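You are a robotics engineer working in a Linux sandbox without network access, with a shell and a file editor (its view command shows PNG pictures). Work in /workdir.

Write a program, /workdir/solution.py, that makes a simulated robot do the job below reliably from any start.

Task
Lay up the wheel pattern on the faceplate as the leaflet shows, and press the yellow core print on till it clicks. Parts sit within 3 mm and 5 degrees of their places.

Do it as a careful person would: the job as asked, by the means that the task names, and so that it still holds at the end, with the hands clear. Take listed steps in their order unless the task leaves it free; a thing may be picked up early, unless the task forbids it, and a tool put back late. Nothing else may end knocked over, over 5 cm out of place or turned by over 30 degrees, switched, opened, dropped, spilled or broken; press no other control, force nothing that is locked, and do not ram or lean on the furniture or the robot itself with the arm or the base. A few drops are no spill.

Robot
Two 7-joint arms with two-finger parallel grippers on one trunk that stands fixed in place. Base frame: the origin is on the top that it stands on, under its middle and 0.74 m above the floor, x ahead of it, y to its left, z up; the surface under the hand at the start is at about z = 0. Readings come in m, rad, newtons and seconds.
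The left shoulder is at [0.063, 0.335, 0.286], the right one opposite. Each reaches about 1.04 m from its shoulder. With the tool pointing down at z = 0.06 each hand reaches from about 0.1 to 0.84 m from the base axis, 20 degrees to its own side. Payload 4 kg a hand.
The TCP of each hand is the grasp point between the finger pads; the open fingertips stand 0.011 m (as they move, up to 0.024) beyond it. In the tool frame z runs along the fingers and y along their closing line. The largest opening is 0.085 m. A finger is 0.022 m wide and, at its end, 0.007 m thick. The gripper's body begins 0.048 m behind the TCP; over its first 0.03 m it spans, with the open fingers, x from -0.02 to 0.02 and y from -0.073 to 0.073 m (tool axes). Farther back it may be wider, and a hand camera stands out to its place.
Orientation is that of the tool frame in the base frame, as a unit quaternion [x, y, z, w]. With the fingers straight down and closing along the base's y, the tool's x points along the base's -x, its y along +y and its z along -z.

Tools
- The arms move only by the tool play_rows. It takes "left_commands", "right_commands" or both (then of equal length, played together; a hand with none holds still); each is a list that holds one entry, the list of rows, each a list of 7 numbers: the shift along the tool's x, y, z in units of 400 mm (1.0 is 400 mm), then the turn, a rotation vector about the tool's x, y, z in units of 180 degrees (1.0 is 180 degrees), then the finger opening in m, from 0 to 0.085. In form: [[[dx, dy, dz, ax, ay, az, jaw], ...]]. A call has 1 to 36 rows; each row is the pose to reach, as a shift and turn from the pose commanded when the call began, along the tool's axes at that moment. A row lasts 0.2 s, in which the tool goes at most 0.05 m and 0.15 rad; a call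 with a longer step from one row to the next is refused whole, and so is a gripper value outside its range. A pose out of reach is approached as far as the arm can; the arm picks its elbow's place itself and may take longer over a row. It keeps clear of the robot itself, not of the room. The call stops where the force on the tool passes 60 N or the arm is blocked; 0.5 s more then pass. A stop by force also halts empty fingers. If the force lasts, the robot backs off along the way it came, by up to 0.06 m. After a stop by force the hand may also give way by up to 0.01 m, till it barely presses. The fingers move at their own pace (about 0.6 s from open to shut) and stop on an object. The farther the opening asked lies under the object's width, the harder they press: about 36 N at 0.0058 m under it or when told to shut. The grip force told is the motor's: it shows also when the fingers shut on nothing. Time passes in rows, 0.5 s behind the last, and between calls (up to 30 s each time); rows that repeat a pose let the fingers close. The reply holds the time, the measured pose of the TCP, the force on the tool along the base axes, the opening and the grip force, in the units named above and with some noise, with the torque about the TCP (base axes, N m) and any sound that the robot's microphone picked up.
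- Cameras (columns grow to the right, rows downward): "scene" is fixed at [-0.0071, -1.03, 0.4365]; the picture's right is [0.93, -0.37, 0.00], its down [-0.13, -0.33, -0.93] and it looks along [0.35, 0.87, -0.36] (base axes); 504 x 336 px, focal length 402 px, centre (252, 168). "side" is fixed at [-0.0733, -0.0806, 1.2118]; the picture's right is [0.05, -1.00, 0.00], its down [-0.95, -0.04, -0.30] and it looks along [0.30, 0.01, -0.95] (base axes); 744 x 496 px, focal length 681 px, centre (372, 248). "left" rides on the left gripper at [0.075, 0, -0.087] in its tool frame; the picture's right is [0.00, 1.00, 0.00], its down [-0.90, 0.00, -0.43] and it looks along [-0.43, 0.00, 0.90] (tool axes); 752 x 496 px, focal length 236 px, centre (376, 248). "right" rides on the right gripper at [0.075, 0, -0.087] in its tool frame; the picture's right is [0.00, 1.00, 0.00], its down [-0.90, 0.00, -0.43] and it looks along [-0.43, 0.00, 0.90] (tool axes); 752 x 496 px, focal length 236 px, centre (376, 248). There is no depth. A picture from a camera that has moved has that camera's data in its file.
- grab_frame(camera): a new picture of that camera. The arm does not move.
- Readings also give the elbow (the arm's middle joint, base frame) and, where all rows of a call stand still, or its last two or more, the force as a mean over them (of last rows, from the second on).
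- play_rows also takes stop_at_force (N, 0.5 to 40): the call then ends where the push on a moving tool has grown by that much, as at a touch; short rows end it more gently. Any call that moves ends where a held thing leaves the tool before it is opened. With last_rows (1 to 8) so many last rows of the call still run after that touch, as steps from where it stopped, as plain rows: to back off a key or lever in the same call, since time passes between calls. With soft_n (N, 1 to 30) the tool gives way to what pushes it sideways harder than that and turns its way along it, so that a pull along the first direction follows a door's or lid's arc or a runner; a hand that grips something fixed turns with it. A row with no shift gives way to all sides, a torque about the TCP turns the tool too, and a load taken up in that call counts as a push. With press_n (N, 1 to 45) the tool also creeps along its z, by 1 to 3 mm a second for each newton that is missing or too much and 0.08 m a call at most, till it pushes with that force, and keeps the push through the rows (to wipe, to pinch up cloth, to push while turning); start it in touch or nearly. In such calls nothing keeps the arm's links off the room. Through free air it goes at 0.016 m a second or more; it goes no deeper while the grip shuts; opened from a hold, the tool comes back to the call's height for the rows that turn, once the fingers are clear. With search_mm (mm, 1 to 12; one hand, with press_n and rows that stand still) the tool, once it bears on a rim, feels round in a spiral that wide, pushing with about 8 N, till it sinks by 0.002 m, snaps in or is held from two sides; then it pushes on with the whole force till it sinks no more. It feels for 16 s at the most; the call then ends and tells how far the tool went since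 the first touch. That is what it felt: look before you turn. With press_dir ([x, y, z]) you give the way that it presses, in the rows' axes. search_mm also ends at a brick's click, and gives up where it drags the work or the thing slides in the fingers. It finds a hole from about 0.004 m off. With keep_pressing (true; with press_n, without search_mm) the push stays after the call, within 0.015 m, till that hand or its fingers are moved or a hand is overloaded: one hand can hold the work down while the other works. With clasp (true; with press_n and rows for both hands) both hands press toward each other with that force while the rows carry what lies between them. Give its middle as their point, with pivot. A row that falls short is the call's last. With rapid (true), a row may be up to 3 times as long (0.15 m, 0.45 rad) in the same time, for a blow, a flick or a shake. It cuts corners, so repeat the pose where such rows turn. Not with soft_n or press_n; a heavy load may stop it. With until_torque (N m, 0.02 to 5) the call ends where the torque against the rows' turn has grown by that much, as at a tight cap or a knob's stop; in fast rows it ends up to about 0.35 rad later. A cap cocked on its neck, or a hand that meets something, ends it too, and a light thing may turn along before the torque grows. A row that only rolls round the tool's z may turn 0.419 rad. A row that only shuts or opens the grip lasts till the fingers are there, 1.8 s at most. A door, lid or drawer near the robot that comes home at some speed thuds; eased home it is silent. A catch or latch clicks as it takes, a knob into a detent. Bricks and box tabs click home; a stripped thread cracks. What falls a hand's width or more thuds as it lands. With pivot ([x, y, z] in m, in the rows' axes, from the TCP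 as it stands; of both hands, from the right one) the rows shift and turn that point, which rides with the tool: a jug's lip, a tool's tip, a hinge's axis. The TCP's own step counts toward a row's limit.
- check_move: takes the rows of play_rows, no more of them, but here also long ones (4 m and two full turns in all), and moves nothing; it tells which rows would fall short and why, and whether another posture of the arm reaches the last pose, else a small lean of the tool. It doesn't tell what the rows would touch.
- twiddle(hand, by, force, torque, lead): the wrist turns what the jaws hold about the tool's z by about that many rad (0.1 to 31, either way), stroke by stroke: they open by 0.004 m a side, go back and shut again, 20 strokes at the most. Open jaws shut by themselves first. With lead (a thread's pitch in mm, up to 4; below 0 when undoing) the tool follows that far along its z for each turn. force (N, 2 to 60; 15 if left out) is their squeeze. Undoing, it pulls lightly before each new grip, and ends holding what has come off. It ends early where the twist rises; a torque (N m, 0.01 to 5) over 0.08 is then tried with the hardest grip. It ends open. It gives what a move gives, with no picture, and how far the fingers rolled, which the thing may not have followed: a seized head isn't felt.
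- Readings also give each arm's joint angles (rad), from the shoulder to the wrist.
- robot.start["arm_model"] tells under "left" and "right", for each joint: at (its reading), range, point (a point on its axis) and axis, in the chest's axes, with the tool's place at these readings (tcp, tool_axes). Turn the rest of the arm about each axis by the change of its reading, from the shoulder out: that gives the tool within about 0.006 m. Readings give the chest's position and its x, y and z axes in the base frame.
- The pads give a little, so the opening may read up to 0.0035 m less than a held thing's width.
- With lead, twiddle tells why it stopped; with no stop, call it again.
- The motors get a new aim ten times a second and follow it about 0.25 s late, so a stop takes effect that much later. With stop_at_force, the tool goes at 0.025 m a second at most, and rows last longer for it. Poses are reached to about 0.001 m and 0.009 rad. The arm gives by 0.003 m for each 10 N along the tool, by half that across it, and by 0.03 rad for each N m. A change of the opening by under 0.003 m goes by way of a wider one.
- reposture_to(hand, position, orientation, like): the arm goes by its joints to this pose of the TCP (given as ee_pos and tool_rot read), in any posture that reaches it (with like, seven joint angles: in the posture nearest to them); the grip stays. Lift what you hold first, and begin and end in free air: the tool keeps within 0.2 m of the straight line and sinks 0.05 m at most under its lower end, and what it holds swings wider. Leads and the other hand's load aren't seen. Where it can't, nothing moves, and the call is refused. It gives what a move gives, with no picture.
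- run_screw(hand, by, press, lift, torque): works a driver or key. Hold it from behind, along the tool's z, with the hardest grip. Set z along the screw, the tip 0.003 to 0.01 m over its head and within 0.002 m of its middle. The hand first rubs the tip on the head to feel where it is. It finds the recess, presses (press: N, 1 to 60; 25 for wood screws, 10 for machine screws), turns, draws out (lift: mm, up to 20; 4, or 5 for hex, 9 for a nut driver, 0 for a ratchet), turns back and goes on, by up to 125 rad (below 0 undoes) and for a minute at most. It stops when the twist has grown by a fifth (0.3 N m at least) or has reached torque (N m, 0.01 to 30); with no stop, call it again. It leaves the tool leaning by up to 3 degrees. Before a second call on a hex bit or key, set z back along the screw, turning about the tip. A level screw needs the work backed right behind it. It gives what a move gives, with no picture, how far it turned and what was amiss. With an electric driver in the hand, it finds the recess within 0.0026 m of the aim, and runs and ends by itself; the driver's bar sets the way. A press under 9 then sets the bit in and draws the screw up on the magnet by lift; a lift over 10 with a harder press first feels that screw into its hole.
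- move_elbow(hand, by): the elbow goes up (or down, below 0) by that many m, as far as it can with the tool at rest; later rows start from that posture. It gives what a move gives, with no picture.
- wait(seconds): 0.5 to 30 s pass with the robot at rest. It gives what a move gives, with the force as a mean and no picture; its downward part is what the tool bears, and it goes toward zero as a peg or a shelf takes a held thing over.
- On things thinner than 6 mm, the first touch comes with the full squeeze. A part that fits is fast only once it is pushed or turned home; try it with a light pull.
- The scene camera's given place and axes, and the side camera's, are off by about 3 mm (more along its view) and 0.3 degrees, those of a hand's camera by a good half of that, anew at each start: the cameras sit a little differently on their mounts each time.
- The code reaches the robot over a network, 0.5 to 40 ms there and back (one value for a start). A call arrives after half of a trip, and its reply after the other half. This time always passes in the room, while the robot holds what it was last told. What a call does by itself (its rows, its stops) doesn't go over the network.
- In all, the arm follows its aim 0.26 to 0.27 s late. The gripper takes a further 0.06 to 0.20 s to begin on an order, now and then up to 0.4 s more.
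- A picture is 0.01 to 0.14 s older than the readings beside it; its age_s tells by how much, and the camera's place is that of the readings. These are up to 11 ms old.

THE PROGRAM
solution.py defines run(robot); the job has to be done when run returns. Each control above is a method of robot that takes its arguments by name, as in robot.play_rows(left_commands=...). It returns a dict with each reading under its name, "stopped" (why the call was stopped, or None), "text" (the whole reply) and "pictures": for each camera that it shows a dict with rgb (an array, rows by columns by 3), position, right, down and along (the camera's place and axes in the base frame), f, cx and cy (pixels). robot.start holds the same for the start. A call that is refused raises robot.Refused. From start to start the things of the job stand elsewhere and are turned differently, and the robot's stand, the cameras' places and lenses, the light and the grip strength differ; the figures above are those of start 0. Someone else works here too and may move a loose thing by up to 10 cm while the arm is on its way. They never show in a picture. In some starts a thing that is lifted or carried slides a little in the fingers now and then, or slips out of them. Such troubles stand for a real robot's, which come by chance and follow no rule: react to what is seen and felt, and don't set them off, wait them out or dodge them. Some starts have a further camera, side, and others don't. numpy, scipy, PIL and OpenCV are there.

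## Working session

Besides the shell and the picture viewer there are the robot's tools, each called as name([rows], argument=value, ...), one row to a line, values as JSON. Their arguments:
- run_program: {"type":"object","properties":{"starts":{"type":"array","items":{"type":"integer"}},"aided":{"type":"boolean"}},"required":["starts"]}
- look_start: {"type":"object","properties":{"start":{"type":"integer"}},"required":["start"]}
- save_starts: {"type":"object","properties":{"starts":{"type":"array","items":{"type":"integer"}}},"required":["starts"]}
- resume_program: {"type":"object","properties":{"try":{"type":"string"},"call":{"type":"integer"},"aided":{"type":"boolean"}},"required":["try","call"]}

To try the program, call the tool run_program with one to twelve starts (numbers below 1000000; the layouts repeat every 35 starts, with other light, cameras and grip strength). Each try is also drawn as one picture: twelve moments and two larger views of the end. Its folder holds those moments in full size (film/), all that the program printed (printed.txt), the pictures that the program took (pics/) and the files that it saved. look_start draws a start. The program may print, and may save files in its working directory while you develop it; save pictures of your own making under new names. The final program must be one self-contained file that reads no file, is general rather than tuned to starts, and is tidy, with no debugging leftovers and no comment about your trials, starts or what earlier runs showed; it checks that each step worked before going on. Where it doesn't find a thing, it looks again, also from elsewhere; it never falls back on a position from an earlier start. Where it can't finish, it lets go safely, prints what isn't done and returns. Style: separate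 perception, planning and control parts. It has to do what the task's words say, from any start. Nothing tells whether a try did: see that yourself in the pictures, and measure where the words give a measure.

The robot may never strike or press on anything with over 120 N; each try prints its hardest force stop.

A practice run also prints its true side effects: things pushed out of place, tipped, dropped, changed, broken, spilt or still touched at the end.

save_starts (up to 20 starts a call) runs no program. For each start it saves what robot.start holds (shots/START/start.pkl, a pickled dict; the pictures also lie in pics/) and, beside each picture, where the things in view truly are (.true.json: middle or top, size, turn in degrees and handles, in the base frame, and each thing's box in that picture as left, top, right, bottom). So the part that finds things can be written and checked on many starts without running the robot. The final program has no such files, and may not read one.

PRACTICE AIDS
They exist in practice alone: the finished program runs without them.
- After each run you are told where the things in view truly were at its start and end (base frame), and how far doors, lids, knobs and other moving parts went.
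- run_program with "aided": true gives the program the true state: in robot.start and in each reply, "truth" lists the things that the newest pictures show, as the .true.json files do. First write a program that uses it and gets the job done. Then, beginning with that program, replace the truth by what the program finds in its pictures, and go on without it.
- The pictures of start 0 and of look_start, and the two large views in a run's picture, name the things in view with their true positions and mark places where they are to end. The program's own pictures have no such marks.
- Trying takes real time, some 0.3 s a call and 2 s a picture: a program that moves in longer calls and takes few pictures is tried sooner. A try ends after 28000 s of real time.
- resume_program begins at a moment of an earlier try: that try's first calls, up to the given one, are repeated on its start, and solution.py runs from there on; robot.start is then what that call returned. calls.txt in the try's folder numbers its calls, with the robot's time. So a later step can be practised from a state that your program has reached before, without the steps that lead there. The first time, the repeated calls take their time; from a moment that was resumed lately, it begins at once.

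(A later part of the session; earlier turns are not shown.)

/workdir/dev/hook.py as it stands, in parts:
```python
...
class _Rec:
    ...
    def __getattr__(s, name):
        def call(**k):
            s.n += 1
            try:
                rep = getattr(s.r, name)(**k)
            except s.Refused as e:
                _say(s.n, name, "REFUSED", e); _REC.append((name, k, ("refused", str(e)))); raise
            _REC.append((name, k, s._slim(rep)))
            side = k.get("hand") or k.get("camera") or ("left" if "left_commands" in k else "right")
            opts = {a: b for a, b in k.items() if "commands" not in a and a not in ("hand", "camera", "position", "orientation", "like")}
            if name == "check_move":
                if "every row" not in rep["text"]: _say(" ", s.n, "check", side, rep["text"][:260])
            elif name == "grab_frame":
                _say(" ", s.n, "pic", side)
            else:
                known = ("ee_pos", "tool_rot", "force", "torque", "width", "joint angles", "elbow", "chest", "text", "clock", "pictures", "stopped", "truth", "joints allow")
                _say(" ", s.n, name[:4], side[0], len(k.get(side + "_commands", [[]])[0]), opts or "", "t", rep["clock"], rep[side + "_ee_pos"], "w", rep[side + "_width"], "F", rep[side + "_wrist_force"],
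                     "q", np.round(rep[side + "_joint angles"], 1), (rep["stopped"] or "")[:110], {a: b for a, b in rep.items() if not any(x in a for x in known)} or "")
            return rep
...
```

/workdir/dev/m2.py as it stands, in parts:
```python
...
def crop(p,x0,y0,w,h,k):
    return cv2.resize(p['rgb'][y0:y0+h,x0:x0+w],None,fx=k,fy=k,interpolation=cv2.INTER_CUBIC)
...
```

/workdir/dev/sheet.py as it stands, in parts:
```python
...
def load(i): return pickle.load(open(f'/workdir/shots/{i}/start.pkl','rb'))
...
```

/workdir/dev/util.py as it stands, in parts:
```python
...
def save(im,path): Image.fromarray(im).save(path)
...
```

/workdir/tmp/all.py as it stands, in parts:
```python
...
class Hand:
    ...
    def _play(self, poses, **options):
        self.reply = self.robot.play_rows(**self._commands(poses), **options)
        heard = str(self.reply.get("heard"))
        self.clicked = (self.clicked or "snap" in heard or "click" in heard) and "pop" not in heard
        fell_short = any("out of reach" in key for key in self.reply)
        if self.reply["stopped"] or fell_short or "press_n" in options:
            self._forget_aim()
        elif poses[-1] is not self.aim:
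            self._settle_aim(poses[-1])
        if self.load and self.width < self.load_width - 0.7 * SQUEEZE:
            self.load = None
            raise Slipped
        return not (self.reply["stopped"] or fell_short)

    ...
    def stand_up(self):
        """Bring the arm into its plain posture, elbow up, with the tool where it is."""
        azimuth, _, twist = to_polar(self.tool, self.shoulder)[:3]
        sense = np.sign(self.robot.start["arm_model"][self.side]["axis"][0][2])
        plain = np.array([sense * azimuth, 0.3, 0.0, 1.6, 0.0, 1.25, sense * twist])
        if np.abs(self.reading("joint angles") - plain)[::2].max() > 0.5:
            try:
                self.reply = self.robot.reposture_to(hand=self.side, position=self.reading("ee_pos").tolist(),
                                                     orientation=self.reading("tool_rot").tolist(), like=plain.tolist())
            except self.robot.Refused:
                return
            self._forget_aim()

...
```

```bash
cd /workdir && sed -n '/^# The job/,$p' solution.py
```

```text
# The job
# ======================================================================================

PARKED = np.radians(60)                                     # the azimuth at which an idle arm waits
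SURVEY = np.radians([60, 10, -40])
INSPECTION = (((0, 30, -30), 0.55), ((0, 30, -30), -0.55), ((90, -90, 60, -60), 0.55))      # twists, aside
OVER_PINS = 0.025                                           # where a carried part is looked at
CLEAR_OF_PINS = 0.08                                        # a lift that takes a part off any pin
NEARLY_HOME = 0.0035
CLICK_FORCES, TAMPING_FORCE = (12, 18), 30                  # newtons


class Unfinished(Exception):
    """The job cannot go on."""


class Job:
    def __init__(self, robot):
        self.robot = robot
        self.hands = {side: Hand(robot, side) for side in SIDES}
        self.scene = Scene({side: hand.shoulder for side, hand in self.hands.items()})
        self.busy = None                                    # the hand that is not parked
        self.lost_at = []                                   # where parts were last before they went missing
        self.setbacks = Counter()                           # failed transfers, for each pair of side and grip

    # ---- moving about

    def swing_to(self, hand, goal):
        """Move high over the bench, where nothing stands."""
        first, last = (to_polar(pose, hand.shoulder) for pose in (hand.aim, goal))
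        return hand.move([from_polar(polar, hand.shoulder) for polar in np.linspace(first, last, 12)[1:]])

    def checked_route(self, hand, goal, body, then=(), **options):
        ways = itertools.islice(routes(self.scene, hand.side, hand.aim, goal, body, **options), 4)
        return next((way for way in ways if hand.can_follow(way + list(then))), None)

    def travel(self, hand, goal):
        """Take the empty hand to a pose. False if there is no way or it was stopped."""
        way = self.checked_route(hand, goal, hand_body(max(hand.opening, round(hand.width, 2))))
        return way is not None and hand.move(way)

    def use(self, side):
        """Make room for a hand by parking the other one."""
        if self.busy and self.busy.side != side:
            self.park(self.busy)
        self.busy = self.hands[side]
        return self.busy

    def park(self, hand):
        twist = np.clip(to_polar(hand.aim, hand.shoulder)[2], -1.0, 1.0)
        goal = station(self.scene, hand.side, PARKED, twist)
        if not self.travel(hand, goal):
            hand.rise(max(goal[2, 3] - hand.aim[2, 3], 0))
            self.swing_to(hand, goal)
        hand.stand_up()
        self.busy = None

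    def look_from(self, hand, poses):
        """A view from the first of these poses that the hand gets to."""
        return next((hand.look() for pose in poses[:4] if self.travel(hand, pose)), None)

    # ---- getting to know the bench

    def survey(self):
        for hand in self.hands.values():
            self.swing_to(hand, station(self.scene, hand.side, PARKED, to_polar(hand.aim, hand.shoulder)[2]))
            hand.stand_up()
        views = []
        for twist in (0.0, 1.5, -1.5):
            for hand in self.hands.values():
                for outward in SURVEY[::-1]:
                    self.swing_to(hand, station(self.scene, hand.side, outward, twist))
                    views.append(hand.look())
            if find_fixtures(views, self.scene):
                break
        else:
            raise Unfinished("the faceplate or the leaflet is not to be seen")
        for side in self.hands:
            self.measure_plate(self.use(side))
        for view in views:
            update_loose_parts(view, self.scene)

    def measure_plate(self, hand):
        """Find the faceplate as this arm sees it, and calibrate the arm's camera on it."""
        views = []
        for twists in np.radians([(-80, -60), (10, -10), (80, 60), (130, 110), (-130, -110)]):
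            views.append(self.look_from(hand, viewpoints(self.scene, hand.side, self.scene.plate[:3, 3], 0.21, twists)))
            views = [view for view in views if view]
            if len(views) >= 3 and calibrate(hand.eye, views, self.scene.plate) > 0.6:
                self.scene.plate = hand.eye.plate
                return
        raise Unfinished("the faceplate's pins could not be measured")

    def sides(self):
        return sorted(SIDES, key=lambda side: self.hands[side] is not self.busy)

    def view_of(self, point):
        """A view of the bench around a point; None if neither hand gets there."""
        for side in self.sides():
            poses = viewpoints(self.scene, side, np.r_[point[:2], 0.02], 0.26, np.radians([0, 45, -45, 90, -90]))
            view = poses and self.look_from(self.use(side), poses)
            if view:
                return view
        return None

    def inspect(self, colour, spot, guesses=()):
        """Look from three sides for a part that is not yet known and may lie any way up."""
        for side in self.sides():
            plans = [viewpoints(self.scene, side, np.r_[spot[:2], 0.04], 0.21, np.radians(twists), aside)
                     for twists, aside in INSPECTION]
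            if sum(map(bool, plans)) > 1:
                views = [view for poses in plans if (view := self.look_from(self.use(side), poses))]
                if len(views) > 1:
                    return find_stray_part(views, self.scene, colour, spot, guesses)
        return None

    def search(self, kind):
        """Look about until one more part of this kind is known: where one was lost, then everywhere."""
        scene, tried = self.scene, []
        known = len(scene.loose_of(kind))
        lookalikes = [part.middle for part in scene.loose if part.kind is not kind and part.kind.colour == kind.colour]
        close = map(self.view_of, self.lost_at + lookalikes)
        wide = (self.look_from(self.use(side), [station(scene, side, outward, twist)])
                for twist, side, outward in itertools.product((0.0, 1.5, -1.5), self.sides(), SURVEY))
        for view in filter(None, itertools.chain(close, wide)):
            spots = [spot for spot in unexplained_spots(view, scene, kind.colour)
                     if all(norm(spot - other) > 0.03 for other in tried)][:2]
            tried += spots
            part = next(filter(None, (self.inspect(kind.colour, spot) for spot in spots)), None)
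            if part:
                scene.loose.append(part)
            update_loose_parts(view, scene)
            if len(scene.loose_of(kind)) > known:
                return

    # ---- one transfer

    def choose(self, kind):
        """The best transfer that the arms say they can do. Parts that lie askew come first."""
        verdicts, parts, busy = {}, self.scene.loose_of(kind), self.busy

        def reluctance(hold):
            return 0.7 * self.setbacks[hold] + 0.1 * (self.hands[hold[0]] is not busy)

        def reachable(stance):
            if stance not in verdicts:
                verdicts[stance] = self.checked_route(self.use(stance.side), raised(stance.tool, 2 * HOVER),
                                                      hand_body(stance.opening), then=[stance.tool]) is not None
            return verdicts[stance]

        askew, flat = [[part] for part in parts if not part.flat], [part for part in parts if part.flat]
        for group in filter(None, [*askew, flat]):
            verdicts.clear()
            for chain in transfers(self.scene, group, reluctance):
                if all(verdicts.get(stance, True) for stance in chain) and all(map(reachable, chain[::-1])):
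                    return chain
                if len(verdicts) > 60:
                    break
        return None

    def lose_track(self, part):
        self.scene.forget(part)
        self.lost_at.append(part.middle)

    def pick_up(self, hand, pick):
        """Grip the part after a last look at it, and lift it. False if it is not in the hand."""
        hand.set_opening(pick.opening)
        if not self.travel(hand, backed_off(pick.tool, HOVER)):
            self.setbacks[pick.hold] += 1
            return False
        part = confirm_part(hand.look(), self.scene, pick.part)
        if part is None:
            self.lose_track(pick.part)
            return False
        pick = replace(pick, part=part, pose=part.same_pose_nearest(pick.pose))
        if not workable(self.scene, [pick]):
            return False
        hand.move([backed_off(pick.tool, HOVER - 0.005)], 0.015)
        self.scene.forget(part)
        if hand.move([pick.tool], 0.005, stop_at_force=6) and hand.grip(part.kind, pick.grip):
            hand.rise(HOVER if part.flat else CLEAR_OF_PINS)
            return True
        hand.set_opening(pick.opening)
        hand.move([backed_off(hand.aim, HOVER)], 0.01)
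        self.lose_track(part)
        self.setbacks[pick.hold] += 1
        return False

    def carry(self, hand, goal):
        """Take the loaded hand to a pose, keeping low. False if there is no way or it was stopped."""
        body = body_holding(round(hand.load_width, 3), hand.load.kind, hand.load.pose)
        way = self.checked_route(hand, goal, body, stay_low=True)
        return way is not None and hand.move(way, 0.03)

    def thread(self, hand, goal, pin_height):
        """Lower the held part over its pins until the tool is at the goal. True once the part is home."""
        def height():
            return hand.tool[2, 3] - goal[2, 3]

        engaged = pin_height - 0.0055
        hand.move([raised(goal, pin_height + OVER_PINS), raised(goal, pin_height + 0.005)], 0.01)
        hand.clicked = False
        hand.move([raised(goal, pin_height - 0.008)], 0.0012, stop_at_force=3)
        if engaged < height() < pin_height - 0.002:
            hand.slide_down(0.003)
        if height() > engaged:
            hand.feel_for_pins()
        if height() > engaged:
            return False
        hand.slide_down(height())
        if height() > NEARLY_HOME:
            hand.wiggle((hand.tool @ hand.load.pose)[:3, 3])
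            hand.slide_down(height())
        if hand.load.kind is CORE_PRINT and height() < 2 * NEARLY_HOME:
            for force in CLICK_FORCES:
                if not hand.clicked:
                    hand.press_home(force)
            return True
        return height() < NEARLY_HOME

    def tamp(self, hand, seat):
        """Press the core print, standing on its pin, with the shut fingertips."""
        on_top = tool_pose(place(seat, (0, 0, CORE_PRINT.shape.height + fingertip_reach(0))), yaw_and_lean(hand.aim)[0])
        hand.rise(0.02)
        hand.set_opening(0.002)
        if hand.move([raised(on_top, 0.03), raised(on_top, 0.01)], 0.01):
            hand.move([on_top], 0.002, stop_at_force=4)
            hand.press_home(TAMPING_FORCE)
            hand.ease_off()
            hand.rise(0.02)
        hand.set_opening(FULL_OPENING)

    def seat(self, hand, put):
        """Carry the held part to its seat, lay it there and check it. False if it is still in the hand."""
        kind = put.part.kind
        seat = hand.eye.plate @ inverse(self.scene.plate) @ put.pose
        pin_height = (PIN_TOP if kind in SEGMENTS else POST_TOP) - seat[2, 3]
        for _ in range(3):
            if not self.carry(hand, raised(seat @ put.grip.tool, pin_height + OVER_PINS)):
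                return False
            load = find_held_part(hand.look(), hand.load)
            if load is None:
                return False
            hand.load, goal = load, seat @ inverse(load.pose)
            if norm(difference(goal, put.tool)[3:5]) > 0.12 or not hand.can_follow([raised(goal, pin_height), goal]):
                return False
            home = self.thread(hand, goal, pin_height)
            hand.ease_off()
            if home:
                break
            hand.move([raised(hand.aim, goal[2, 3] + pin_height + OVER_PINS - hand.aim[2, 3])], 0.005)
        else:
            return False
        if kind in SEGMENTS:
            hand.move([frame(0.0015 * seat[:3, 0]) @ hand.aim])     # outward, to leave room for its neighbours
        hand.let_go(put.opening)
        hand.rise(pin_height + 0.015)
        self.check_seat(hand, Part(kind, put.pose), seat)
        return True

    def check_seat(self, hand, part, seat):
        """Enter a part that was felt to go home as laid, unless the pictures show it elsewhere."""
        seen_home = confirm_seat(hand.look(), part.kind, seat)
        if part.kind is CORE_PRINT and seen_home and not hand.clicked:
            self.tamp(hand, seat)
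            seen_home = confirm_seat(hand.look(), part.kind, seat)
        fast = hand.clicked or part.kind is not CORE_PRINT
        if not seen_home:
            found = self.inspect(part.kind.colour, part.middle, [Part(part.kind, seat)])
            if found and found.kind is part.kind and not found.lies_at(seat):
                part, fast = found, False
        (self.scene.laid if fast else self.scene.loose).append(part)

    def set_down(self, hand, hold, puts=()):
        """Put the held part on the bench: as planned if that can be reached, else on any free place."""
        kind = hand.load.kind
        for put in [*puts, *bench_puts(self.scene, Part(kind, hand.tool @ hand.load.pose), [hold], 200)[:40]]:
            if self.carry(hand, raised(put.tool, HOVER)):
                hand.move([raised(put.tool, -0.008)], 0.004, stop_at_force=4)
                hand.ease_off()
                hand.let_go(put.opening)
                hand.move([backed_off(hand.aim, HOVER)], 0.01)
                part = Part(kind, put.pose)
                self.scene.loose.append(part)
                if not part.flat:
                    self.lose_track(part)
                return
        raise Unfinished(f"there is no place to put the {kind.name} down")

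    def transfer(self, pick, put):
        hand = self.use(pick.side)
        try:
            if not self.pick_up(hand, pick):
                return
            if not put.on_seat:
                self.set_down(hand, pick.hold, [put])
            elif not self.seat(hand, put):
                self.setbacks[pick.hold] += 1
                self.set_down(hand, pick.hold)
        except Slipped:
            self.lost_at.append(hand.tool[:3, 3])
            hand.rise(HOVER)

    # ---- the whole job

    def lay(self, kind):
        """Lay all parts of one kind."""
        for _ in range(4 * kind.count + 8):
            wanted, known = self.scene.still_to_lay(kind), len(self.scene.loose_of(kind))
            if not wanted:
                return
            if not known or self.lost_at and known < wanted:
                self.search(kind)
            self.lost_at = []
            if not self.scene.loose_of(kind):
                raise Unfinished(f"no {kind.name} is to be seen")
            chain = self.choose(kind)
            if chain:
                self.transfer(*chain[:2])
            else:
                for part in self.scene.loose_of(kind):
                    self.lose_track(part)
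        if self.scene.still_to_lay(kind):
            raise Unfinished(f"the {kind.name} could not be gripped and laid")

    def stand_clear(self):
        """Lower whatever is still held until it rests, let go, and park the arm."""
        hand = self.busy
        if hand and hand.load:
            hand.load = None
            hand.move([raised(hand.aim, -hand.aim[2, 3])], 0.004, stop_at_force=4)
            hand.let_go(hand.load_width + FINGER_PLAYS[0])
            hand.rise(CLEAR_OF_PINS)
        if hand:
            self.park(hand)

    def run(self):
        try:
            self.survey()
            for kind in LEAFLET_ORDER:
                self.lay(kind)
        except Exception as trouble:                        # whatever stops the job, the hands must end safely
            left = [f"{count} x {kind.name}" for kind in LEAFLET_ORDER if (count := self.scene.still_to_lay(kind))]
            print(f"Not done: {trouble}. Still to lay: {', '.join(left)}.")
        self.stand_clear()


def run(robot):
    Job(robot).run()
```

```bash
cd /workdir/runs && python - <<'EOF'
from PIL import Image
im=Image.open('021_start25/film/10_610s.png'); print(im.size)
w,h=im.size
c=im.crop((int(w*0.3),int(h*0.15),int(w*0.7),int(h*0.6))); c=c.resize((c.width*3,c.height*3),Image.LANCZOS); c.save('/workdir/dev/crop_610.png')
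EOF
awk '$2>540' 021_start25/calls.txt | tr '\n' ';' | sed 's/play_rows/P/g; s/grab_frame/G/g; s/check_move/c/g; s/reposture_to/R/g; s/ s / /g'; echo; ls 021_start25/pics | grep png | tr '\n' ' '
```

```text
(640, 400)
303 541.3 P;304 544.2 P;305 546.5 P;306 547.8 P;307 548.8 P;308 550.1 P;309 551.4 P;310 551.4 G;311 552.3 c;312 560.2 P;313 560.9 P;314 564.1 R;315 564.2 c;316 564.2 c;317 565.3 P;318 565.4 c;319 572.3 P;320 575.3 P;321 575.3 G;322 576.4 P;323 579.0 P;324 580.3 P;325 581.8 P;326 581.8 c;327 587.5 P;328 589.0 P;329 589.1 c;330 591.8 P;331 591.8 G;332 592.1 c;333 593.6 P;334 593.6 G;335 593.7 c;336 597.6 P;337 597.6 G;338 597.7 c;339 603.3 P;340 603.3 G;341 609.5 c;342 609.5 c;343 611.1 P;344 611.1 c;345 613.0 P;346 613.0 G;347 614.2 P;348 616.7 P;349 618.3 P;350 619.8 P;351 619.8 c;352 624.0 P;353 624.0 G;354 624.1 c;355 625.4 P;356 627.9 P;357 629.2 P;358 631.5 P;359 632.8 P;360 634.1 P;361 635.1 P;362 636.4 P;363 637.7 P;364 637.7 G;365 639.6 c;366 646.6 P;367 648.4 R;368 648.4 c;369 648.4 c;370 649.7 P;371 649.8 c;372 654.3 P;373 654.3 G;374 655.4 P;375 658.1 P;376 659.7 P;377 661.2 P;378 661.2 c;379 666.2 P;380 666.2 G;381 666.3 c;382 667.7 P;383 670.6 P;384 674.7 P;385 676.0 P;386 677.4 P;387 678.7 P;388 680.4 P;389 681.9 P;390 681.9 G;391 683.4 c;392 683.4 c;393 684.7 P;394 684.8 c;395 690.1 P;396 690.1 G;397 691.2 P;398 693.7 P;399 695.2 P;400 696.8 P;401 696.8 c;402 702.4 P;403 702.4 G;404 702.5 c;405 703.9 P;406 706.6 P;407 708.6 P;408 709.7 P;409 711.4 P;410 712.8 P;411 714.1 P;412 715.8 P;413 717.0 P;414 717.0 G;415 717.1 c;416 724.9 P;417 725.6 P;418 728.1 R;
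000_left.png 000_right.png 000_scene.png 000_side.png 008_left.png 010_left.png 013_left.png 016_right.png 018_right.png 021_right.png 025_left.png 028_left.png 032_left.png 041_right.png 044_right.png 048_right.png 056_right.png 067_left.png 076_left.png 085_left.png 092_left.png 100_left.png 113_left.png 120_left.png 128_left.png 140_left.png 146_left.png 157_left.png 161_left.png 164_left.png 167_left.png 174_left.png 183_left.png 186_left.png 189_left.png 192_left.png 203_right.png 210_right.png 221_right.png 232_left.png 240_left.png 252_left.png 258_left.png 266_left.png 277_left.png 283_left.png 290_left.png 302_left.png 308_left.png 316_left.png 325_left.png 335_right.png 342_right.png 352_right.png 363_left.png 374_left.png 377_left.png 380_left.png 383_left.png 390_left.png 397_left.png 408_left.png 418_right.png 425_right.png 436_right.png 442_right.png 449_right.png 460_right.png 
```

View /workdir/dev/crop_610.png

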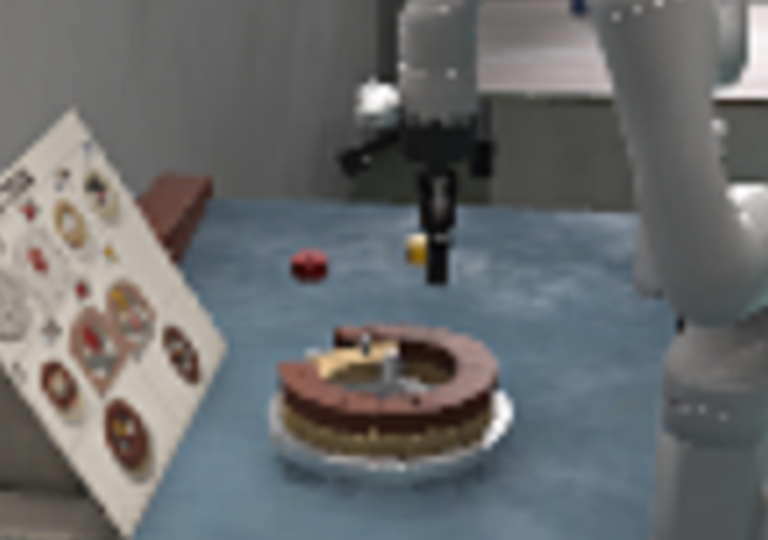

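```bash
cd /workdir/runs && python - <<'EOF'
import re
m={'play_rows':'P','grab_frame':'G','check_move':'c','reposture_to':'R','wait':'w'}
for s in range(25,35):
    L=[l.split() for l in open(f'021_start{s}/calls.txt')]
    seq=''.join(m.get(l[3],'?') for l in L)
    out=[];g=0
    for l,ch in zip(L,seq):
        if ch=='G':
            g+=1; out.append(f' G{g}:')
        else: out.append(ch)
    t=''.join(out)
    t=re.sub(r'P{3,}',lambda x:f'P*{len(x.group())}',t); t=re.sub(r'c{2,}','c',t)
    print(s,t,'\n')
EOF
```

```text
25 PRPP G1:P G2:P G3:P G4:P G5:P G6:cP G7:cP G8:cP G9:cPRcPP G10:cP G11:cP G12:cPcP G13:cPcPcPP G14:P*4cP G15:cP*6 G16:cPcP G17:P*4cP G18:cP*9 G19:cPcP G20:P*4cP G21:cP*8 G22:cPcP G23:P*4cPPcP G24:cP G25:cP G26:cP G27:cPcP G28:P*5cP G29:cP G30:cP G31:cP G32:cPcPcPP G33:P*4cP G34:cP*8 G35:cPRcPcPP G36:P*4cP G37:cP*9 G38:cPcP G39:P*4cP G40:cP*8 G41:cPcP G42:P*4cP G43:cP*9 G44:cPcP G45:P*4cP G46:cP*7 G47:cPRcPcP G48:P*4cP G49:cP*7 G50:cPPRcPcPP G51:P*4cPPcP G52:cP G53:cP G54:cP G55:cPcP G56:P*4cP G57:cP*9 G58:cPRcPcP G59:P*4cP G60:cP*8 G61:cPcP G62:P*4cP G63:cP*9 G64:cPPR 

26 PRP*3 G1:P G2:P G3:P G4:P G5:P G6:cP G7:cP G8:cP G9:cPRcPP G10:cP G11:cP G12:cPcP G13:P*4cP G14:cP*7 G15:cPRcPcPP G16:P*4cP G17:cP*9 G18:cPcP G19:P*4cP G20:cP*9 G21:cPcPcPP G22:P*4cPP G23:cP*7 G24:cPcPP G25:P*4cP G26:cP*8 G27:cPPcPcP G28:P*4cP G29:cP*6 G30:cPcP G31:P*4cP G32:cP*8 G33:cPcPcP G34:P*4cP G35:cP*9 G36:cPcP G37:P*4cP G38:cP*7 G39:cPcP G40:P*4cP G41:cP*8 G42:cP G43:cPcP G44:P*5cP G45:cP G46:cP G47:cP G48:cPcPcPP G49:P*4cP G50:cP*6 G51:cPcPcP G52:P*4cP G53:cP*9 G54:cP 

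27 PPRP G1:P G2:P G3:PP G4:P G5:P G6:cPP G7:cP G8:cP G9:cPRcP G10:cP G11:cP G12:cPcP G13:P*4cP G14:cP*7 G15:cPcP G16:P*4cP G17:cP*9 G18:cPcP G19:P*4cP G20:cP*9 G21:cPcP G22:P*4cP G23:cP*7 G24:cPcP G25:P*4cP G26:cP*9 G27:cPcPcP G28:P*4cP G29:cP*8 G30:cPcP G31:P*4cP G32:cP*8 G33:cPcPcPP G34:P*4cP G35:cP*8 G36:cPcPcPP G37:P*4cP G38:cP*8 G39:cPRcPcPP G40:P*4cP G41:cP*7 G42:cPcP G43:P*4cP G44:cP*8 G45:cPcP G46:P*4cP G47:cP*8 G48:cPR 

28 P*3 G1:P G2:P G3:P G4:P G5:P G6:cP G7:cP G8:cP G9:cPRcPP G10:cP G11:cP G12:cPcP G13:P*4cP G14:cP*8 G15:cPcPcPP G16:P*4cP G17:cP*8 G18:cPcP G19:P*4cP G20:cP*8 G21:cPcPcPP G22:P*4cP G23:cP*8cP G24:cP*8 G25:cPcP G26:P*4cP G27:cP*9 G28:cPPcPcP G29:P*4cP G30:cP*7 G31:cPcP G32:P*5cP G33:cP G34:cP G35:cP G36:cPcP G37:P*4cP G38:cP*8 G39:cPcPcP G40:P*4cP G41:cP*9 G42:cPcP G43:P*4cP G44:cP*9 G45:cPPRcPcPP G46:P*4cP G47:cP*9 G48:cPcP G49:P*4cP G50:cP*7 G51:cPcP G52:P*4cP G53:cP*9 G54:cP 

29 PRPRPP G1:P G2:P G3:P G4:P G5:P G6:cP G7:cP G8:cP G9:cPcPP G10:cP G11:cP G12:cPcP G13:cPcPcPP G14:P*4cP G15:cP*7 G16:cPcP G17:P*4cP G18:cP*9 G19:cPcP G20:P*4cP G21:cP*8 G22:cPcP G23:P*4cP G24:cP*8 G25:cPcP G26:P*4cP G27:cP*7 G28:cPcP G29:P*4cP G30:cP*8 G31:cPcP G32:P*5cP G33:cP G34:cP G35:cP G36:cPcP G37:P*4cP G38:cP*6 G39:cPcP G40:P*4cP G41:cP*8 G42:cPcP G43:P*4cP G44:cP*7 G45:cPcP G46:P*4cPP G47:cP*8 G48:cPcP G49:P*4cP G50:cP*8 G51:cPcPcPP G52:P*4cP G53:cP*9 G54:cPPR 

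30 PPRP G1:P G2:P G3:P G4:P G5:P G6:cPP G7:cP G8:cP G9:cPRcP G10:cP G11:cP G12:cPcP G13:cPcP G14:P*4cP G15:cP*8 G16:cPcP G17:P*4cP G18:cP*7 G19:cPcPcPP G20:P*4cP G21:cP*7 G22:cPcPcPP G23:P*4cP G24:cP*9 G25:cPcP G26:P*4cP G27:cP*6 G28:cPPcPcP G29:P*4cP G30:cP*8 G31:cPcP G32:P*4cP G33:cP*8 G34:cPcPcP G35:P*4cP G36:cP*8 G37:cPcP G38:P*4cP G39:cP*8 G40:cPRcPcPP G41:P*4cPP G42:cP*8 G43:cPRcPcPP G44:P*4cP G45:cP*7 G46:cPcPcPP G47:P*4cP G48:cP*8 G49:cP 

31 PRPP G1:P G2:P G3:P G4:P G5:P G6:cP G7:cP G8:cP G9:cPRcPP G10:cP G11:cP G12:cPcPcPP G13:P*4cP G14:cP*6 G15:cPcP G16:P*4cP G17:cP*8 G18:cPcPcPP G19:P*5cP G20:cP G21:cP G22:cP G23:cPcP G24:cPPcPcPP G25:P*4cP G26:cP*8 G27:cPcPP G28:P*4cP G29:cP*10 G30:cPRcPcPP G31:P*4cPP G32:cP*9 G33:cPPRcPcPP G34:P*4cP G35:cP*5 G36:cPcP G37:P*4cP G38:cP*8 G39:cPcPcP G40:P*4cP G41:cP*13 G42:cPcP G43:P*4cP G44:cP*8 G45:cPcPcPP G46:P*4cP G47:cP*6 G48:cPcP G49:P*4cP G50:cP*8 G51:cPcPcP G52:P*4cP G53:cP*9 G54:cP 

32 PRPRPP G1:P G2:P G3:P G4:P G5:P G6:cP G7:cP G8:cP G9:cPcPP G10:cP G11:cP G12:cPPcPcPP G13:P*4cP G14:cP*5 G15:cPcP G16:P*4cP G17:cP*6 G18:cPcP G19:P*4cP G20:cP*8 G21:cPcP G22:P*4cP G23:cP*8 G24:cPcP G25:P*4cPP G26:cP*8 G27:cPcP G28:P*4cP G29:cP*5 G30:cPcP G31:P*4cP G32:cP*8 G33:cPcP G34:P*4cP G35:cP*9 G36:cPcPP G37:P*4cP G38:cP*7 G39:cPRcPcPP G40:P*4cP G41:cP*9 G42:cP G43:cPcPcPP G44:P*4cP G45:cP*7 G46:cPcP G47:P*4cP G48:cP*9 G49:cP 

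33 PRPP G1:P G2:P G3:P G4:P G5:P G6:cP G7:cP G8:cP G9:cPRcPP G10:cP G11:cP G12:cPcP G13:cPcP G14:P*4cP G15:cP*8 G16:cPcPcPP G17:P*4cP G18:cP*11 G19:cPcP G20:P*4cP G21:cP*7 G22:cPcPcPP G23:P*4cP G24:cP*9 G25:cPcP G26:P*4cP G27:cP*9 G28:cPPRcPcP G29:P*4cP G30:cP*6 G31:cPcP G32:P*4cP G33:cP*8 G34:cPcPcPP G35:P*4cP G36:cP*9 G37:cPcP G38:P*4cP G39:cP*8 G40:cPPRcPcPP G41:P*4cP G42:cP*6 G43:cPcP G44:P*4cP G45:cP*7 G46:cPcPcP G47:P*4cP G48:cP*8 G49:cPP 

34 PRPRP G1:P G2:P G3:PP G4:P G5:P G6:cPP G7:cP G8:cP G9:cPPcP G10:cP G11:cP G12:cPRcPcPP G13:P*4cPPcP G14:cP G15:cP G16:cP G17:cPcPP G18:P*4cP G19:cP*8 G20:cPPcPcP G21:P*4cP G22:cP*8 G23:cPcP G24:P*4cP G25:cP*7 G26:cPcPP G27:P*4cP G28:cP*9 G29:cPRcPcPP G30:P*4cP G31:cP*9 G32:cPPcPcPP G33:P*4cP G34:cP*7 G35:cPcP G36:P*4cP G37:cP*9 G38:cPcP G39:P*4cP G40:cP*8 G41:cPcPP G42:P*4cPPcP G43:cP G44:cP G45:cP G46:cPcP G47:P*4cP G48:cP*7 G49:cPcP G50:P*4cP G51:cP*6 G52:cPcP G53:P*4cP G54:cP*7 G55:cPcP G56:P*4cP G57:cP*8 G58:cP 
```

```bash
cd /workdir && sed -n '/^# Control/,/^# The job/p' solution.py
```

```text
# Control
# ======================================================================================

ROWS_PER_CALL = 36
ROW_SHIFT, ROW_TURN = 0.035, 0.13                           # the longest step in one row
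SQUEEZE = 0.01                                              # how far under a part's width the fingers are asked
LIGHT_PUSH = 5                                              # newtons
GIVE = 0.00025                                              # metres for each newton, a little under the arm's own


def in_steps(start, poses, shift=ROW_SHIFT):
    """The way from start through the poses, cut into steps that fit a row."""
    steps = []
    for pose in poses:
        leg = difference(pose, start)
        count = int(np.ceil(max(norm(leg[:3]) / shift, norm(leg[3:]) / ROW_TURN) - 1e-4))
        steps += [nudged(start, leg * (k + 1) / count) for k in range(count)]
        start = pose
    return steps or [start]


class Slipped(Exception):
    """The part has left the fingers."""


class Hand:
    """One arm with its gripper and its camera.

    Rows count from the commanded pose, which the readings show only with the joints' rounding
    error. So the commanded pose, the aim, is reckoned along and drawn slowly toward the readings.
    """

    def __init__(self, robot, side):
        self.robot, self.side, self.eye = robot, side, Eye()
        self.reply = robot.start
        self.opening = FULL_OPENING
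        self.load, self.load_width = None, None             # the held part, its pose in the tool frame
        self.clicked = False
        self._forget_aim()

    def reading(self, name):
        return np.asarray(self.reply[f"{self.side}_{name}"], float)

    @property
    def tool(self):
        return frame(self.reading("ee_pos"), Rotation.from_quat(self.reading("tool_rot")).as_matrix())

    @property
    def width(self):
        return float(self.reading("width"))

    @property
    def force(self):
        return self.reading("wrist_force")

    @property
    def shoulder(self):
        joints = self.robot.start["arm_model"][self.side]["point"]
        chest = frame(self.robot.start["chest position"], np.array(self.robot.start["chest axes"]).T)
        return place(chest, (joints[0][0], joints[0][1], joints[1][2]))

    def _forget_aim(self):
        self.aim, self.aim_doubt = self.tool, np.full(6, 1 + norm(self.force) ** 2)

    def _settle_aim(self, goal):
        self.aim_doubt[:3] += self.aim_doubt[3] * (norm(goal[:3, 3] - self.aim[:3, 3]) / 0.15) ** 2
        self.aim_doubt += 0.02
        self.aim, surprise = goal, difference(self.tool, goal)
        if norm(self.force) > 3:
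            return
        gain = self.aim_doubt / (self.aim_doubt + 1)
        self.aim, self.aim_doubt = nudged(goal, gain * surprise), self.aim_doubt * (1 - gain)
        if norm(surprise[:3]) > 0.0035:
            self._forget_aim()

    def _commands(self, poses):
        rows, angles = [], np.zeros(3)
        for step in inverse(self.aim) @ np.array(poses):
            short = turn_vector(step[:3, :3])
            long = short * (1 - 2 * PI / max(norm(short), 1e-9))
            angles = long if norm(short) > 0.5 and norm(long - angles) < norm(short - angles) else short
            rows.append([*step[:3, 3] / 0.4, *angles / PI, self.opening])
        return {f"{self.side}_commands": [np.round(rows, 6).tolist()]}

    def _play(self, poses, **options):
        self.reply = self.robot.play_rows(**self._commands(poses), **options)
        heard = str(self.reply.get("heard"))
        self.clicked = (self.clicked or "snap" in heard or "click" in heard) and "pop" not in heard
        fell_short = any("out of reach" in key for key in self.reply)
        if self.reply["stopped"] or fell_short or "press_n" in options:
            self._forget_aim()
        elif poses[-1] is not self.aim:
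            self._settle_aim(poses[-1])
        if self.load and self.width < self.load_width - 0.7 * SQUEEZE:
            self.load = None
            raise Slipped
        return not (self.reply["stopped"] or fell_short)

    def can_follow(self, poses):
        sample = [poses[k] for k in np.unique(np.linspace(0, len(poses) - 1, ROWS_PER_CALL).astype(int))]
        try:
            return "every row is in reach" in self.robot.check_move(**self._commands(sample))["text"]
        except self.robot.Refused:
            return False

    def move(self, poses, shift=ROW_SHIFT, **options):
        """Move through the poses. False if the arm was stopped or fell short."""
        steps = in_steps(self.aim, poses, shift)
        steps.append(steps[-1])
        while steps:
            turns = [norm(difference(step, self.aim)[3:]) for step in steps[:ROWS_PER_CALL]]
            count = next((k for k, angle in enumerate(turns) if angle > 2.9), len(turns))
            if not self._play(steps[:count], **options):
                return False
            steps = steps[count:]
        return True

    def rise(self, height):
        return self.move([raised(self.aim, height)], 0.015)

    def set_opening(self, opening):
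        self.opening = float(np.clip(opening, 0, FULL_OPENING))
        self._play([self.aim] * 3)

    def grip(self, kind, grip):
        """Shut the fingers on a part. False if they do not find its width."""
        self.set_opening(grip.width - SQUEEZE)
        if abs(self.width - grip.width) < 0.005:
            self.load, self.load_width = Part(kind, inverse(grip.tool)), self.width
        return self.load is not None

    def let_go(self, opening):
        self.load = None
        self.set_opening(opening)

    def _press(self, poses, force, **options):
        self._play(poses, press_n=force, press_dir=(-self.aim[2, :3]).tolist(), **options)

    def slide_down(self, depth):
        """Push down lightly, giving way sideways, until the tool has sunk this far or sinks no more."""
        floor, height = self.tool[2, 3] - depth, np.inf
        while floor + 0.001 < self.tool[2, 3] < height - 0.001:
            height = self.tool[2, 3]
            self._press([self.aim] * min(int((height - floor) / 0.0018) + 3, ROWS_PER_CALL), LIGHT_PUSH, soft_n=1.5)

    def press_home(self, force):
        self._press([self.aim] * 6, force)

    def feel_for_pins(self):
        """Spiral under a light push until the held part's bore takes its pin, then follow it down."""
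        self._press([self.aim] * 3, LIGHT_PUSH, search_mm=4)

    def wiggle(self, centre):
        """Press down lightly while circling and rocking about an upright axis through the centre."""
        about = frame(centre)
        poses = [about @ level_frame(*arc(0.0009, 1.3 * phase), 0.0, 0.025 * np.sin(phase)) @ inverse(about) @ self.aim
                 for phase in np.arange(20) * PI / 5]
        self._press(poses + [self.aim] * 3, LIGHT_PUSH)

    def ease_off(self):
        """Step back from whatever pushes on the tool. A light push stays on a latched part, which a pull frees."""
        for _ in range(8):
            excess = norm(self.force) - (LIGHT_PUSH if self.clicked else 0)
            if excess < 2.5:
                break
            self._play([frame(GIVE * excess * self.force / norm(self.force)) @ self.aim] * 4)
        self._forget_aim()

    def stand_up(self):
        """Bring the arm into its plain posture, elbow up, with the tool where it is."""
        azimuth, _, twist = to_polar(self.tool, self.shoulder)[:3]
        sense = np.sign(self.robot.start["arm_model"][self.side]["axis"][0][2])
        plain = np.array([sense * azimuth, 0.3, 0.0, 1.6, 0.0, 1.25, sense * twist])
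        if np.abs(self.reading("joint angles") - plain)[::2].max() > 0.5:
            try:
                self.reply = self.robot.reposture_to(hand=self.side, position=self.reading("ee_pos").tolist(),
                                                     orientation=self.reading("tool_rot").tolist(), like=plain.tolist())
            except self.robot.Refused:
                return
            self._forget_aim()

    def look(self):
        return View(self.robot.grab_frame(camera=self.side)["pictures"][self.side], self.eye, self.width)


# ======================================================================================
# The job
```

```bash
cd /workdir/runs && python - <<'EOF'
import os, json
import numpy as np
from PIL import Image, ImageDraw
ev={25:[23,28,51],26:[44],28:[32],29:[32],31:[19],34:[13,42]}
tiles=[]
for s,gs in ev.items():
    L=[l.split() for l in open(f'021_start{s}/calls.txt')]
    G=[i for i,l in enumerate(L) if l[3]=='grab_frame']
    pics=sorted(p for p in os.listdir(f'021_start{s}/pics') if p.endswith('png') and not p.startswith('000'))
    assert len(pics)==len(G)
    for g in gs:
        a,b=G[g-1],G[g]
        t=[float(l[1]) for l in L[a:b+1]]
        print(s,g,'t=',t[0],[(L[a+1+k][3][0],round(d,1)) for k,d in enumerate(np.diff(t))])
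        row=Image.new('RGB',(2*300,198))
        for k,p in enumerate((pics[g-1],pics[g])):
            row.paste(Image.open(f'021_start{s}/pics/{p}').convert('RGB').crop((126,40,626,370)).resize((300,198),Image.LANCZOS),(300*k,0))
        ImageDraw.Draw(row).text((4,4),f'start {s} t={t[0]:.0f}  before | after',fill=(255,255,0))
        tiles.append(row)
M=Image.new('RGB',(1210,5*202))
for k,t in enumerate(tiles): M.paste(t,((k%2)*610,(k//2)*202))
M.save('/workdir/dev/final_events.png')
M=Image.new('RGB',(5*300,4*200))
for k,s in enumerate(range(25,35)):
    f=sorted(os.listdir(f'021_start{s}/film'))[-1]
    im=Image.open(f'021_start{s}/film/{f}').convert('RGB').resize((300,188),Image.LANCZOS)
    ImageDraw.Draw(im).text((4,4),f'start {s}',fill=(255,255,0))
    M.paste(im,((k%5)*300,(k//5)*400))
    p=sorted(p for p in os.listdir(f'021_start{s}/pics') if p.endswith('png'))[-1]
    M.paste(Image.open(f'021_start{s}/pics/{p}').convert('RGB').crop((176,110,576,376)).resize((300,200),Image.LANCZOS),((k%5)*300,(k//5)*400+192))
M.save('/workdir/dev/final_ends.png')
EOF
cmp /workdir/solution.py /workdir/runs/021_start25/solution.py && echo same
```

```text
25 23 t= 211.5 [('p', np.float64(1.3)), ('p', np.float64(2.5)), ('p', np.float64(1.3)), ('p', np.float64(1.5)), ('c', np.float64(0.1)), ('p', np.float64(2.5)), ('p', np.float64(1.5)), ('c', np.float64(0.1)), ('p', np.float64(3.0)), ('g', np.float64(0.0))]
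25 28 t= 270.4 [('p', np.float64(1.4)), ('p', np.float64(2.6)), ('p', np.float64(1.7)), ('p', np.float64(2.1)), ('p', np.float64(1.5)), ('c', np.float64(0.1)), ('p', np.float64(2.1)), ('g', np.float64(0.0))]
25 51 t= 575.3 [('p', np.float64(1.1)), ('p', np.float64(2.6)), ('p', np.float64(1.3)), ('p', np.float64(1.5)), ('c', np.float64(0.0)), ('p', np.float64(5.7)), ('p', np.float64(1.5)), ('c', np.float64(0.1)), ('p', np.float64(2.7)), ('g', np.float64(0.0))]
26 44 t= 508.5 [('p', np.float64(1.1)), ('p', np.float64(2.6)), ('p', np.float64(1.6)), ('p', np.float64(1.5)), ('p', np.float64(1.8)), ('c', np.float64(0.1)), ('p', np.float64(3.5)), ('g', np.float64(0.1))]
28 32 t= 363.9 [('p', np.float64(1.7)), ('p', np.float64(2.7)), ('p', np.float64(1.6)), ('p', np.float64(1.9)), ('p', np.float64(1.5)), ('c', np.float64(0.1)), ('p', np.float64(1.9)), ('g', np.float64(0.0))]
29 32 t= 344.9 [('p', np.float64(1.6)), ('p', np.float64(2.7)), ('p', np.float64(1.4)), ('p', np.float64(1.5)), ('p', np.float64(0.8)), ('c', np.float64(0.1)), ('p', np.float64(1.6)), ('g', np.float64(0.0))]
31 19 t= 191.3 [('p', np.float64(2.1)), ('p', np.float64(2.8)), ('p', np.float64(1.6)), ('p', np.float64(2.0)), ('p', np.float64(1.5)), ('c', np.float64(0.1)), ('p', np.float64(2.4)), ('g', np.float64(0.0))]
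34 13 t= 113.9 [('p', np.float64(1.3)), ('p', np.float64(2.7)), ('p', np.float64(1.6)), ('p', np.float64(1.5)), ('c', np.float64(0.1)), ('p', np.float64(2.0)), ('p', np.float64(1.5)), ('c', np.float64(0.1)), ('p', np.float64(1.8)), ('g', np.float64(0.0))]
34 42 t= 490.9 [('p', np.float64(1.2)), ('p', np.float64(2.8)), ('p', np.float64(1.5)), ('p', np.float64(1.5)), ('c', np.float64(0.2)), ('p', np.float64(3.8)), ('p', np.float64(1.6)), ('c', np.float64(0.1)), ('p', np.float64(1.9)), ('g', np.float64(0.0))]
same
```

View /workdir/dev/final_events.png

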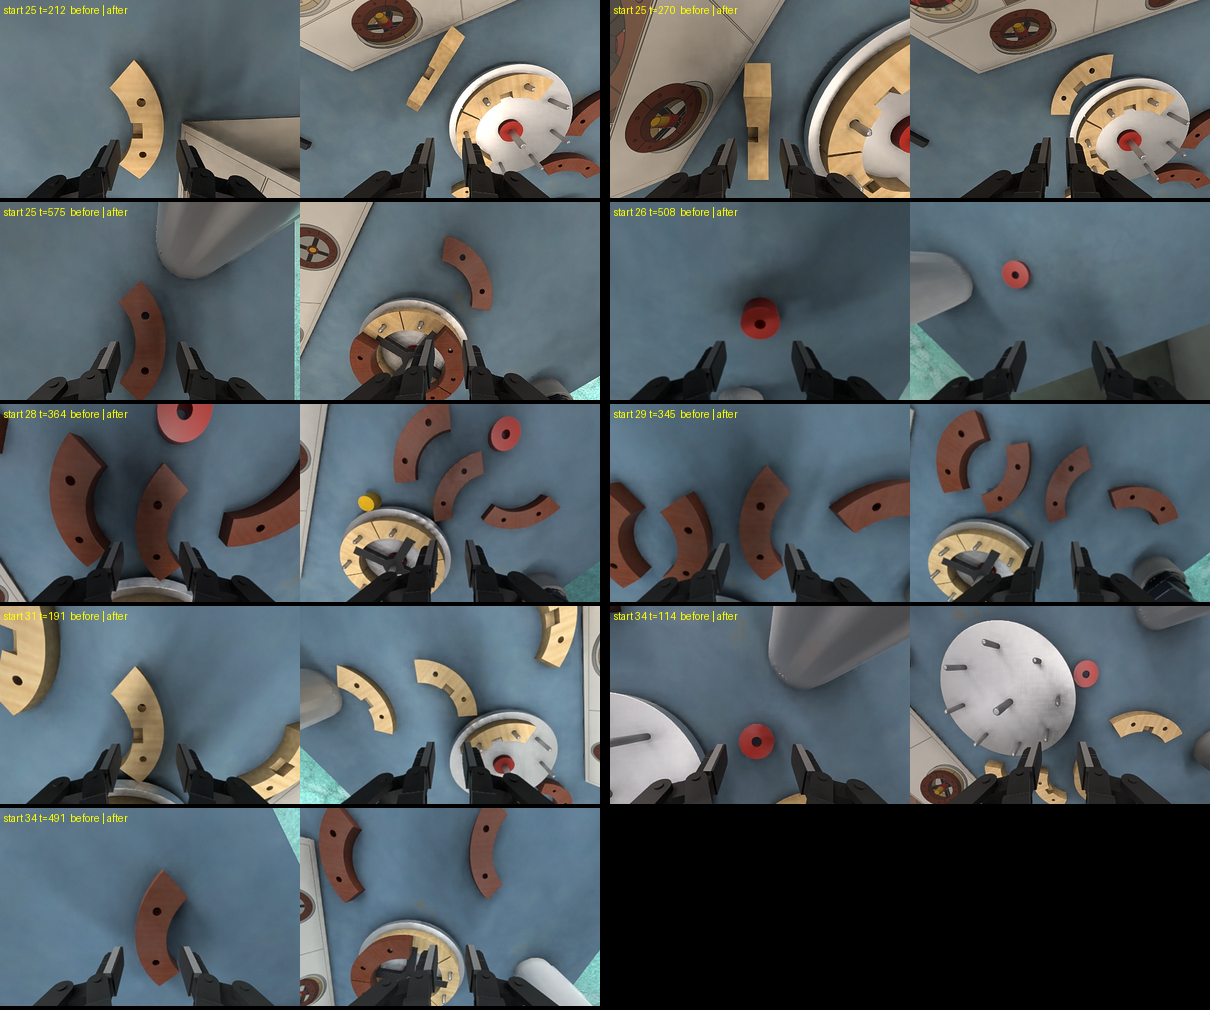

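View /workdir/dev/final_ends.png

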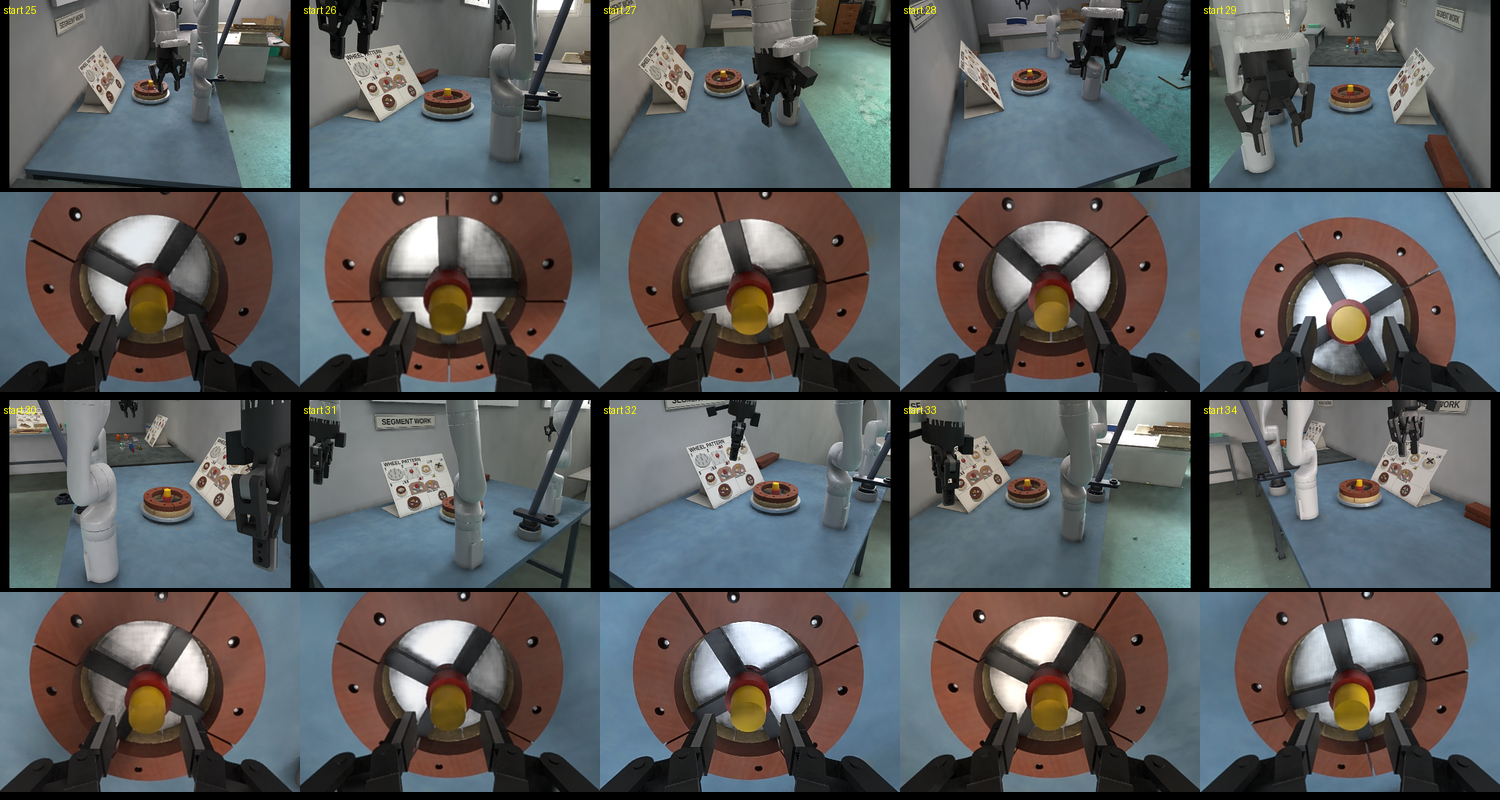

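```bash
cd /workdir/runs && python - <<'EOF'
import os, json
import numpy as np, cv2
from PIL import Image, ImageDraw
ev={25:[23,28,51],26:[44],28:[32],29:[32],31:[19],34:[13,42]}
def gap(im):
    a=np.asarray(im.convert('RGB')).astype(float)
    return a
rows=[]
for s,g in ((26,44),(29,32),(28,32),(34,13)):
    pics=sorted(p for p in os.listdir(f'021_start{s}/pics') if p.endswith('png') and not p.startswith('000'))
    row=Image.new('RGB',(4*330,260))
    for k,p in enumerate(pics[g-1:g+1]+pics[g+3:g+5]):
        j=json.load(open(f'021_start{s}/pics/{p[:-4]}.json'))
        if k==0 and s==26: print(j)
        row.paste(Image.open(f'021_start{s}/pics/{p}').convert('RGB').crop((211,120,541,380)),(330*k,0))
        ImageDraw.Draw(row).text((330*k+4,4),f'{s} {p}',fill=(255,255,0))
        if s==26:
            a=np.asarray(Image.open(f'021_start{s}/pics/{p}').convert('RGB')).astype(float)
            m=((a[...,0]>2.0*a[...,1])&(a[...,0]>70)).astype(np.uint8)
            n,lab,st,cen=cv2.connectedComponentsWithStats(m)
            for i in np.argsort(-st[1:,4])[:2]+1:
                u,v=cen[i]
                d=np.array(j['along'])+np.array(j['right'])*(u-376)/j.get('f',236)+np.array(j['down'])*(v-248)/j.get('f',236)
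                P=np.array(j['position']); print(p,st[i,4],np.round(P+d*(0.018-P[2])/d[2],3))
    rows.append(row)
M=Image.new('RGB',(1320,4*262))
for k,r in enumerate(rows): M.paste(r,(0,k*262))
M.save('/workdir/dev/final_events2.png')
EOF
```

```text
{'position': [0.3357, -0.4451, 0.1521], 'right': [-0.262, -0.965, -0.0001], 'down': [-0.7861, 0.2133, 0.5801], 'along': [-0.5598, 0.1521, -0.8146], 'f': 235.8, 'cx': 376.0, 'cy': 248.0, 'age_s': 0.114}
328_right.png 2695 [ 0.25  -0.422  0.018]
336_right.png 1017 [ 0.181 -0.379  0.018]
336_right.png 1 [ 0.189 -0.375  0.018]
346_right.png 1951 [ 0.186 -0.384  0.018]
356_left.png 2209 [ 0.189 -0.378  0.018]
356_left.png 2 [ 0.171 -0.393  0.018]
```

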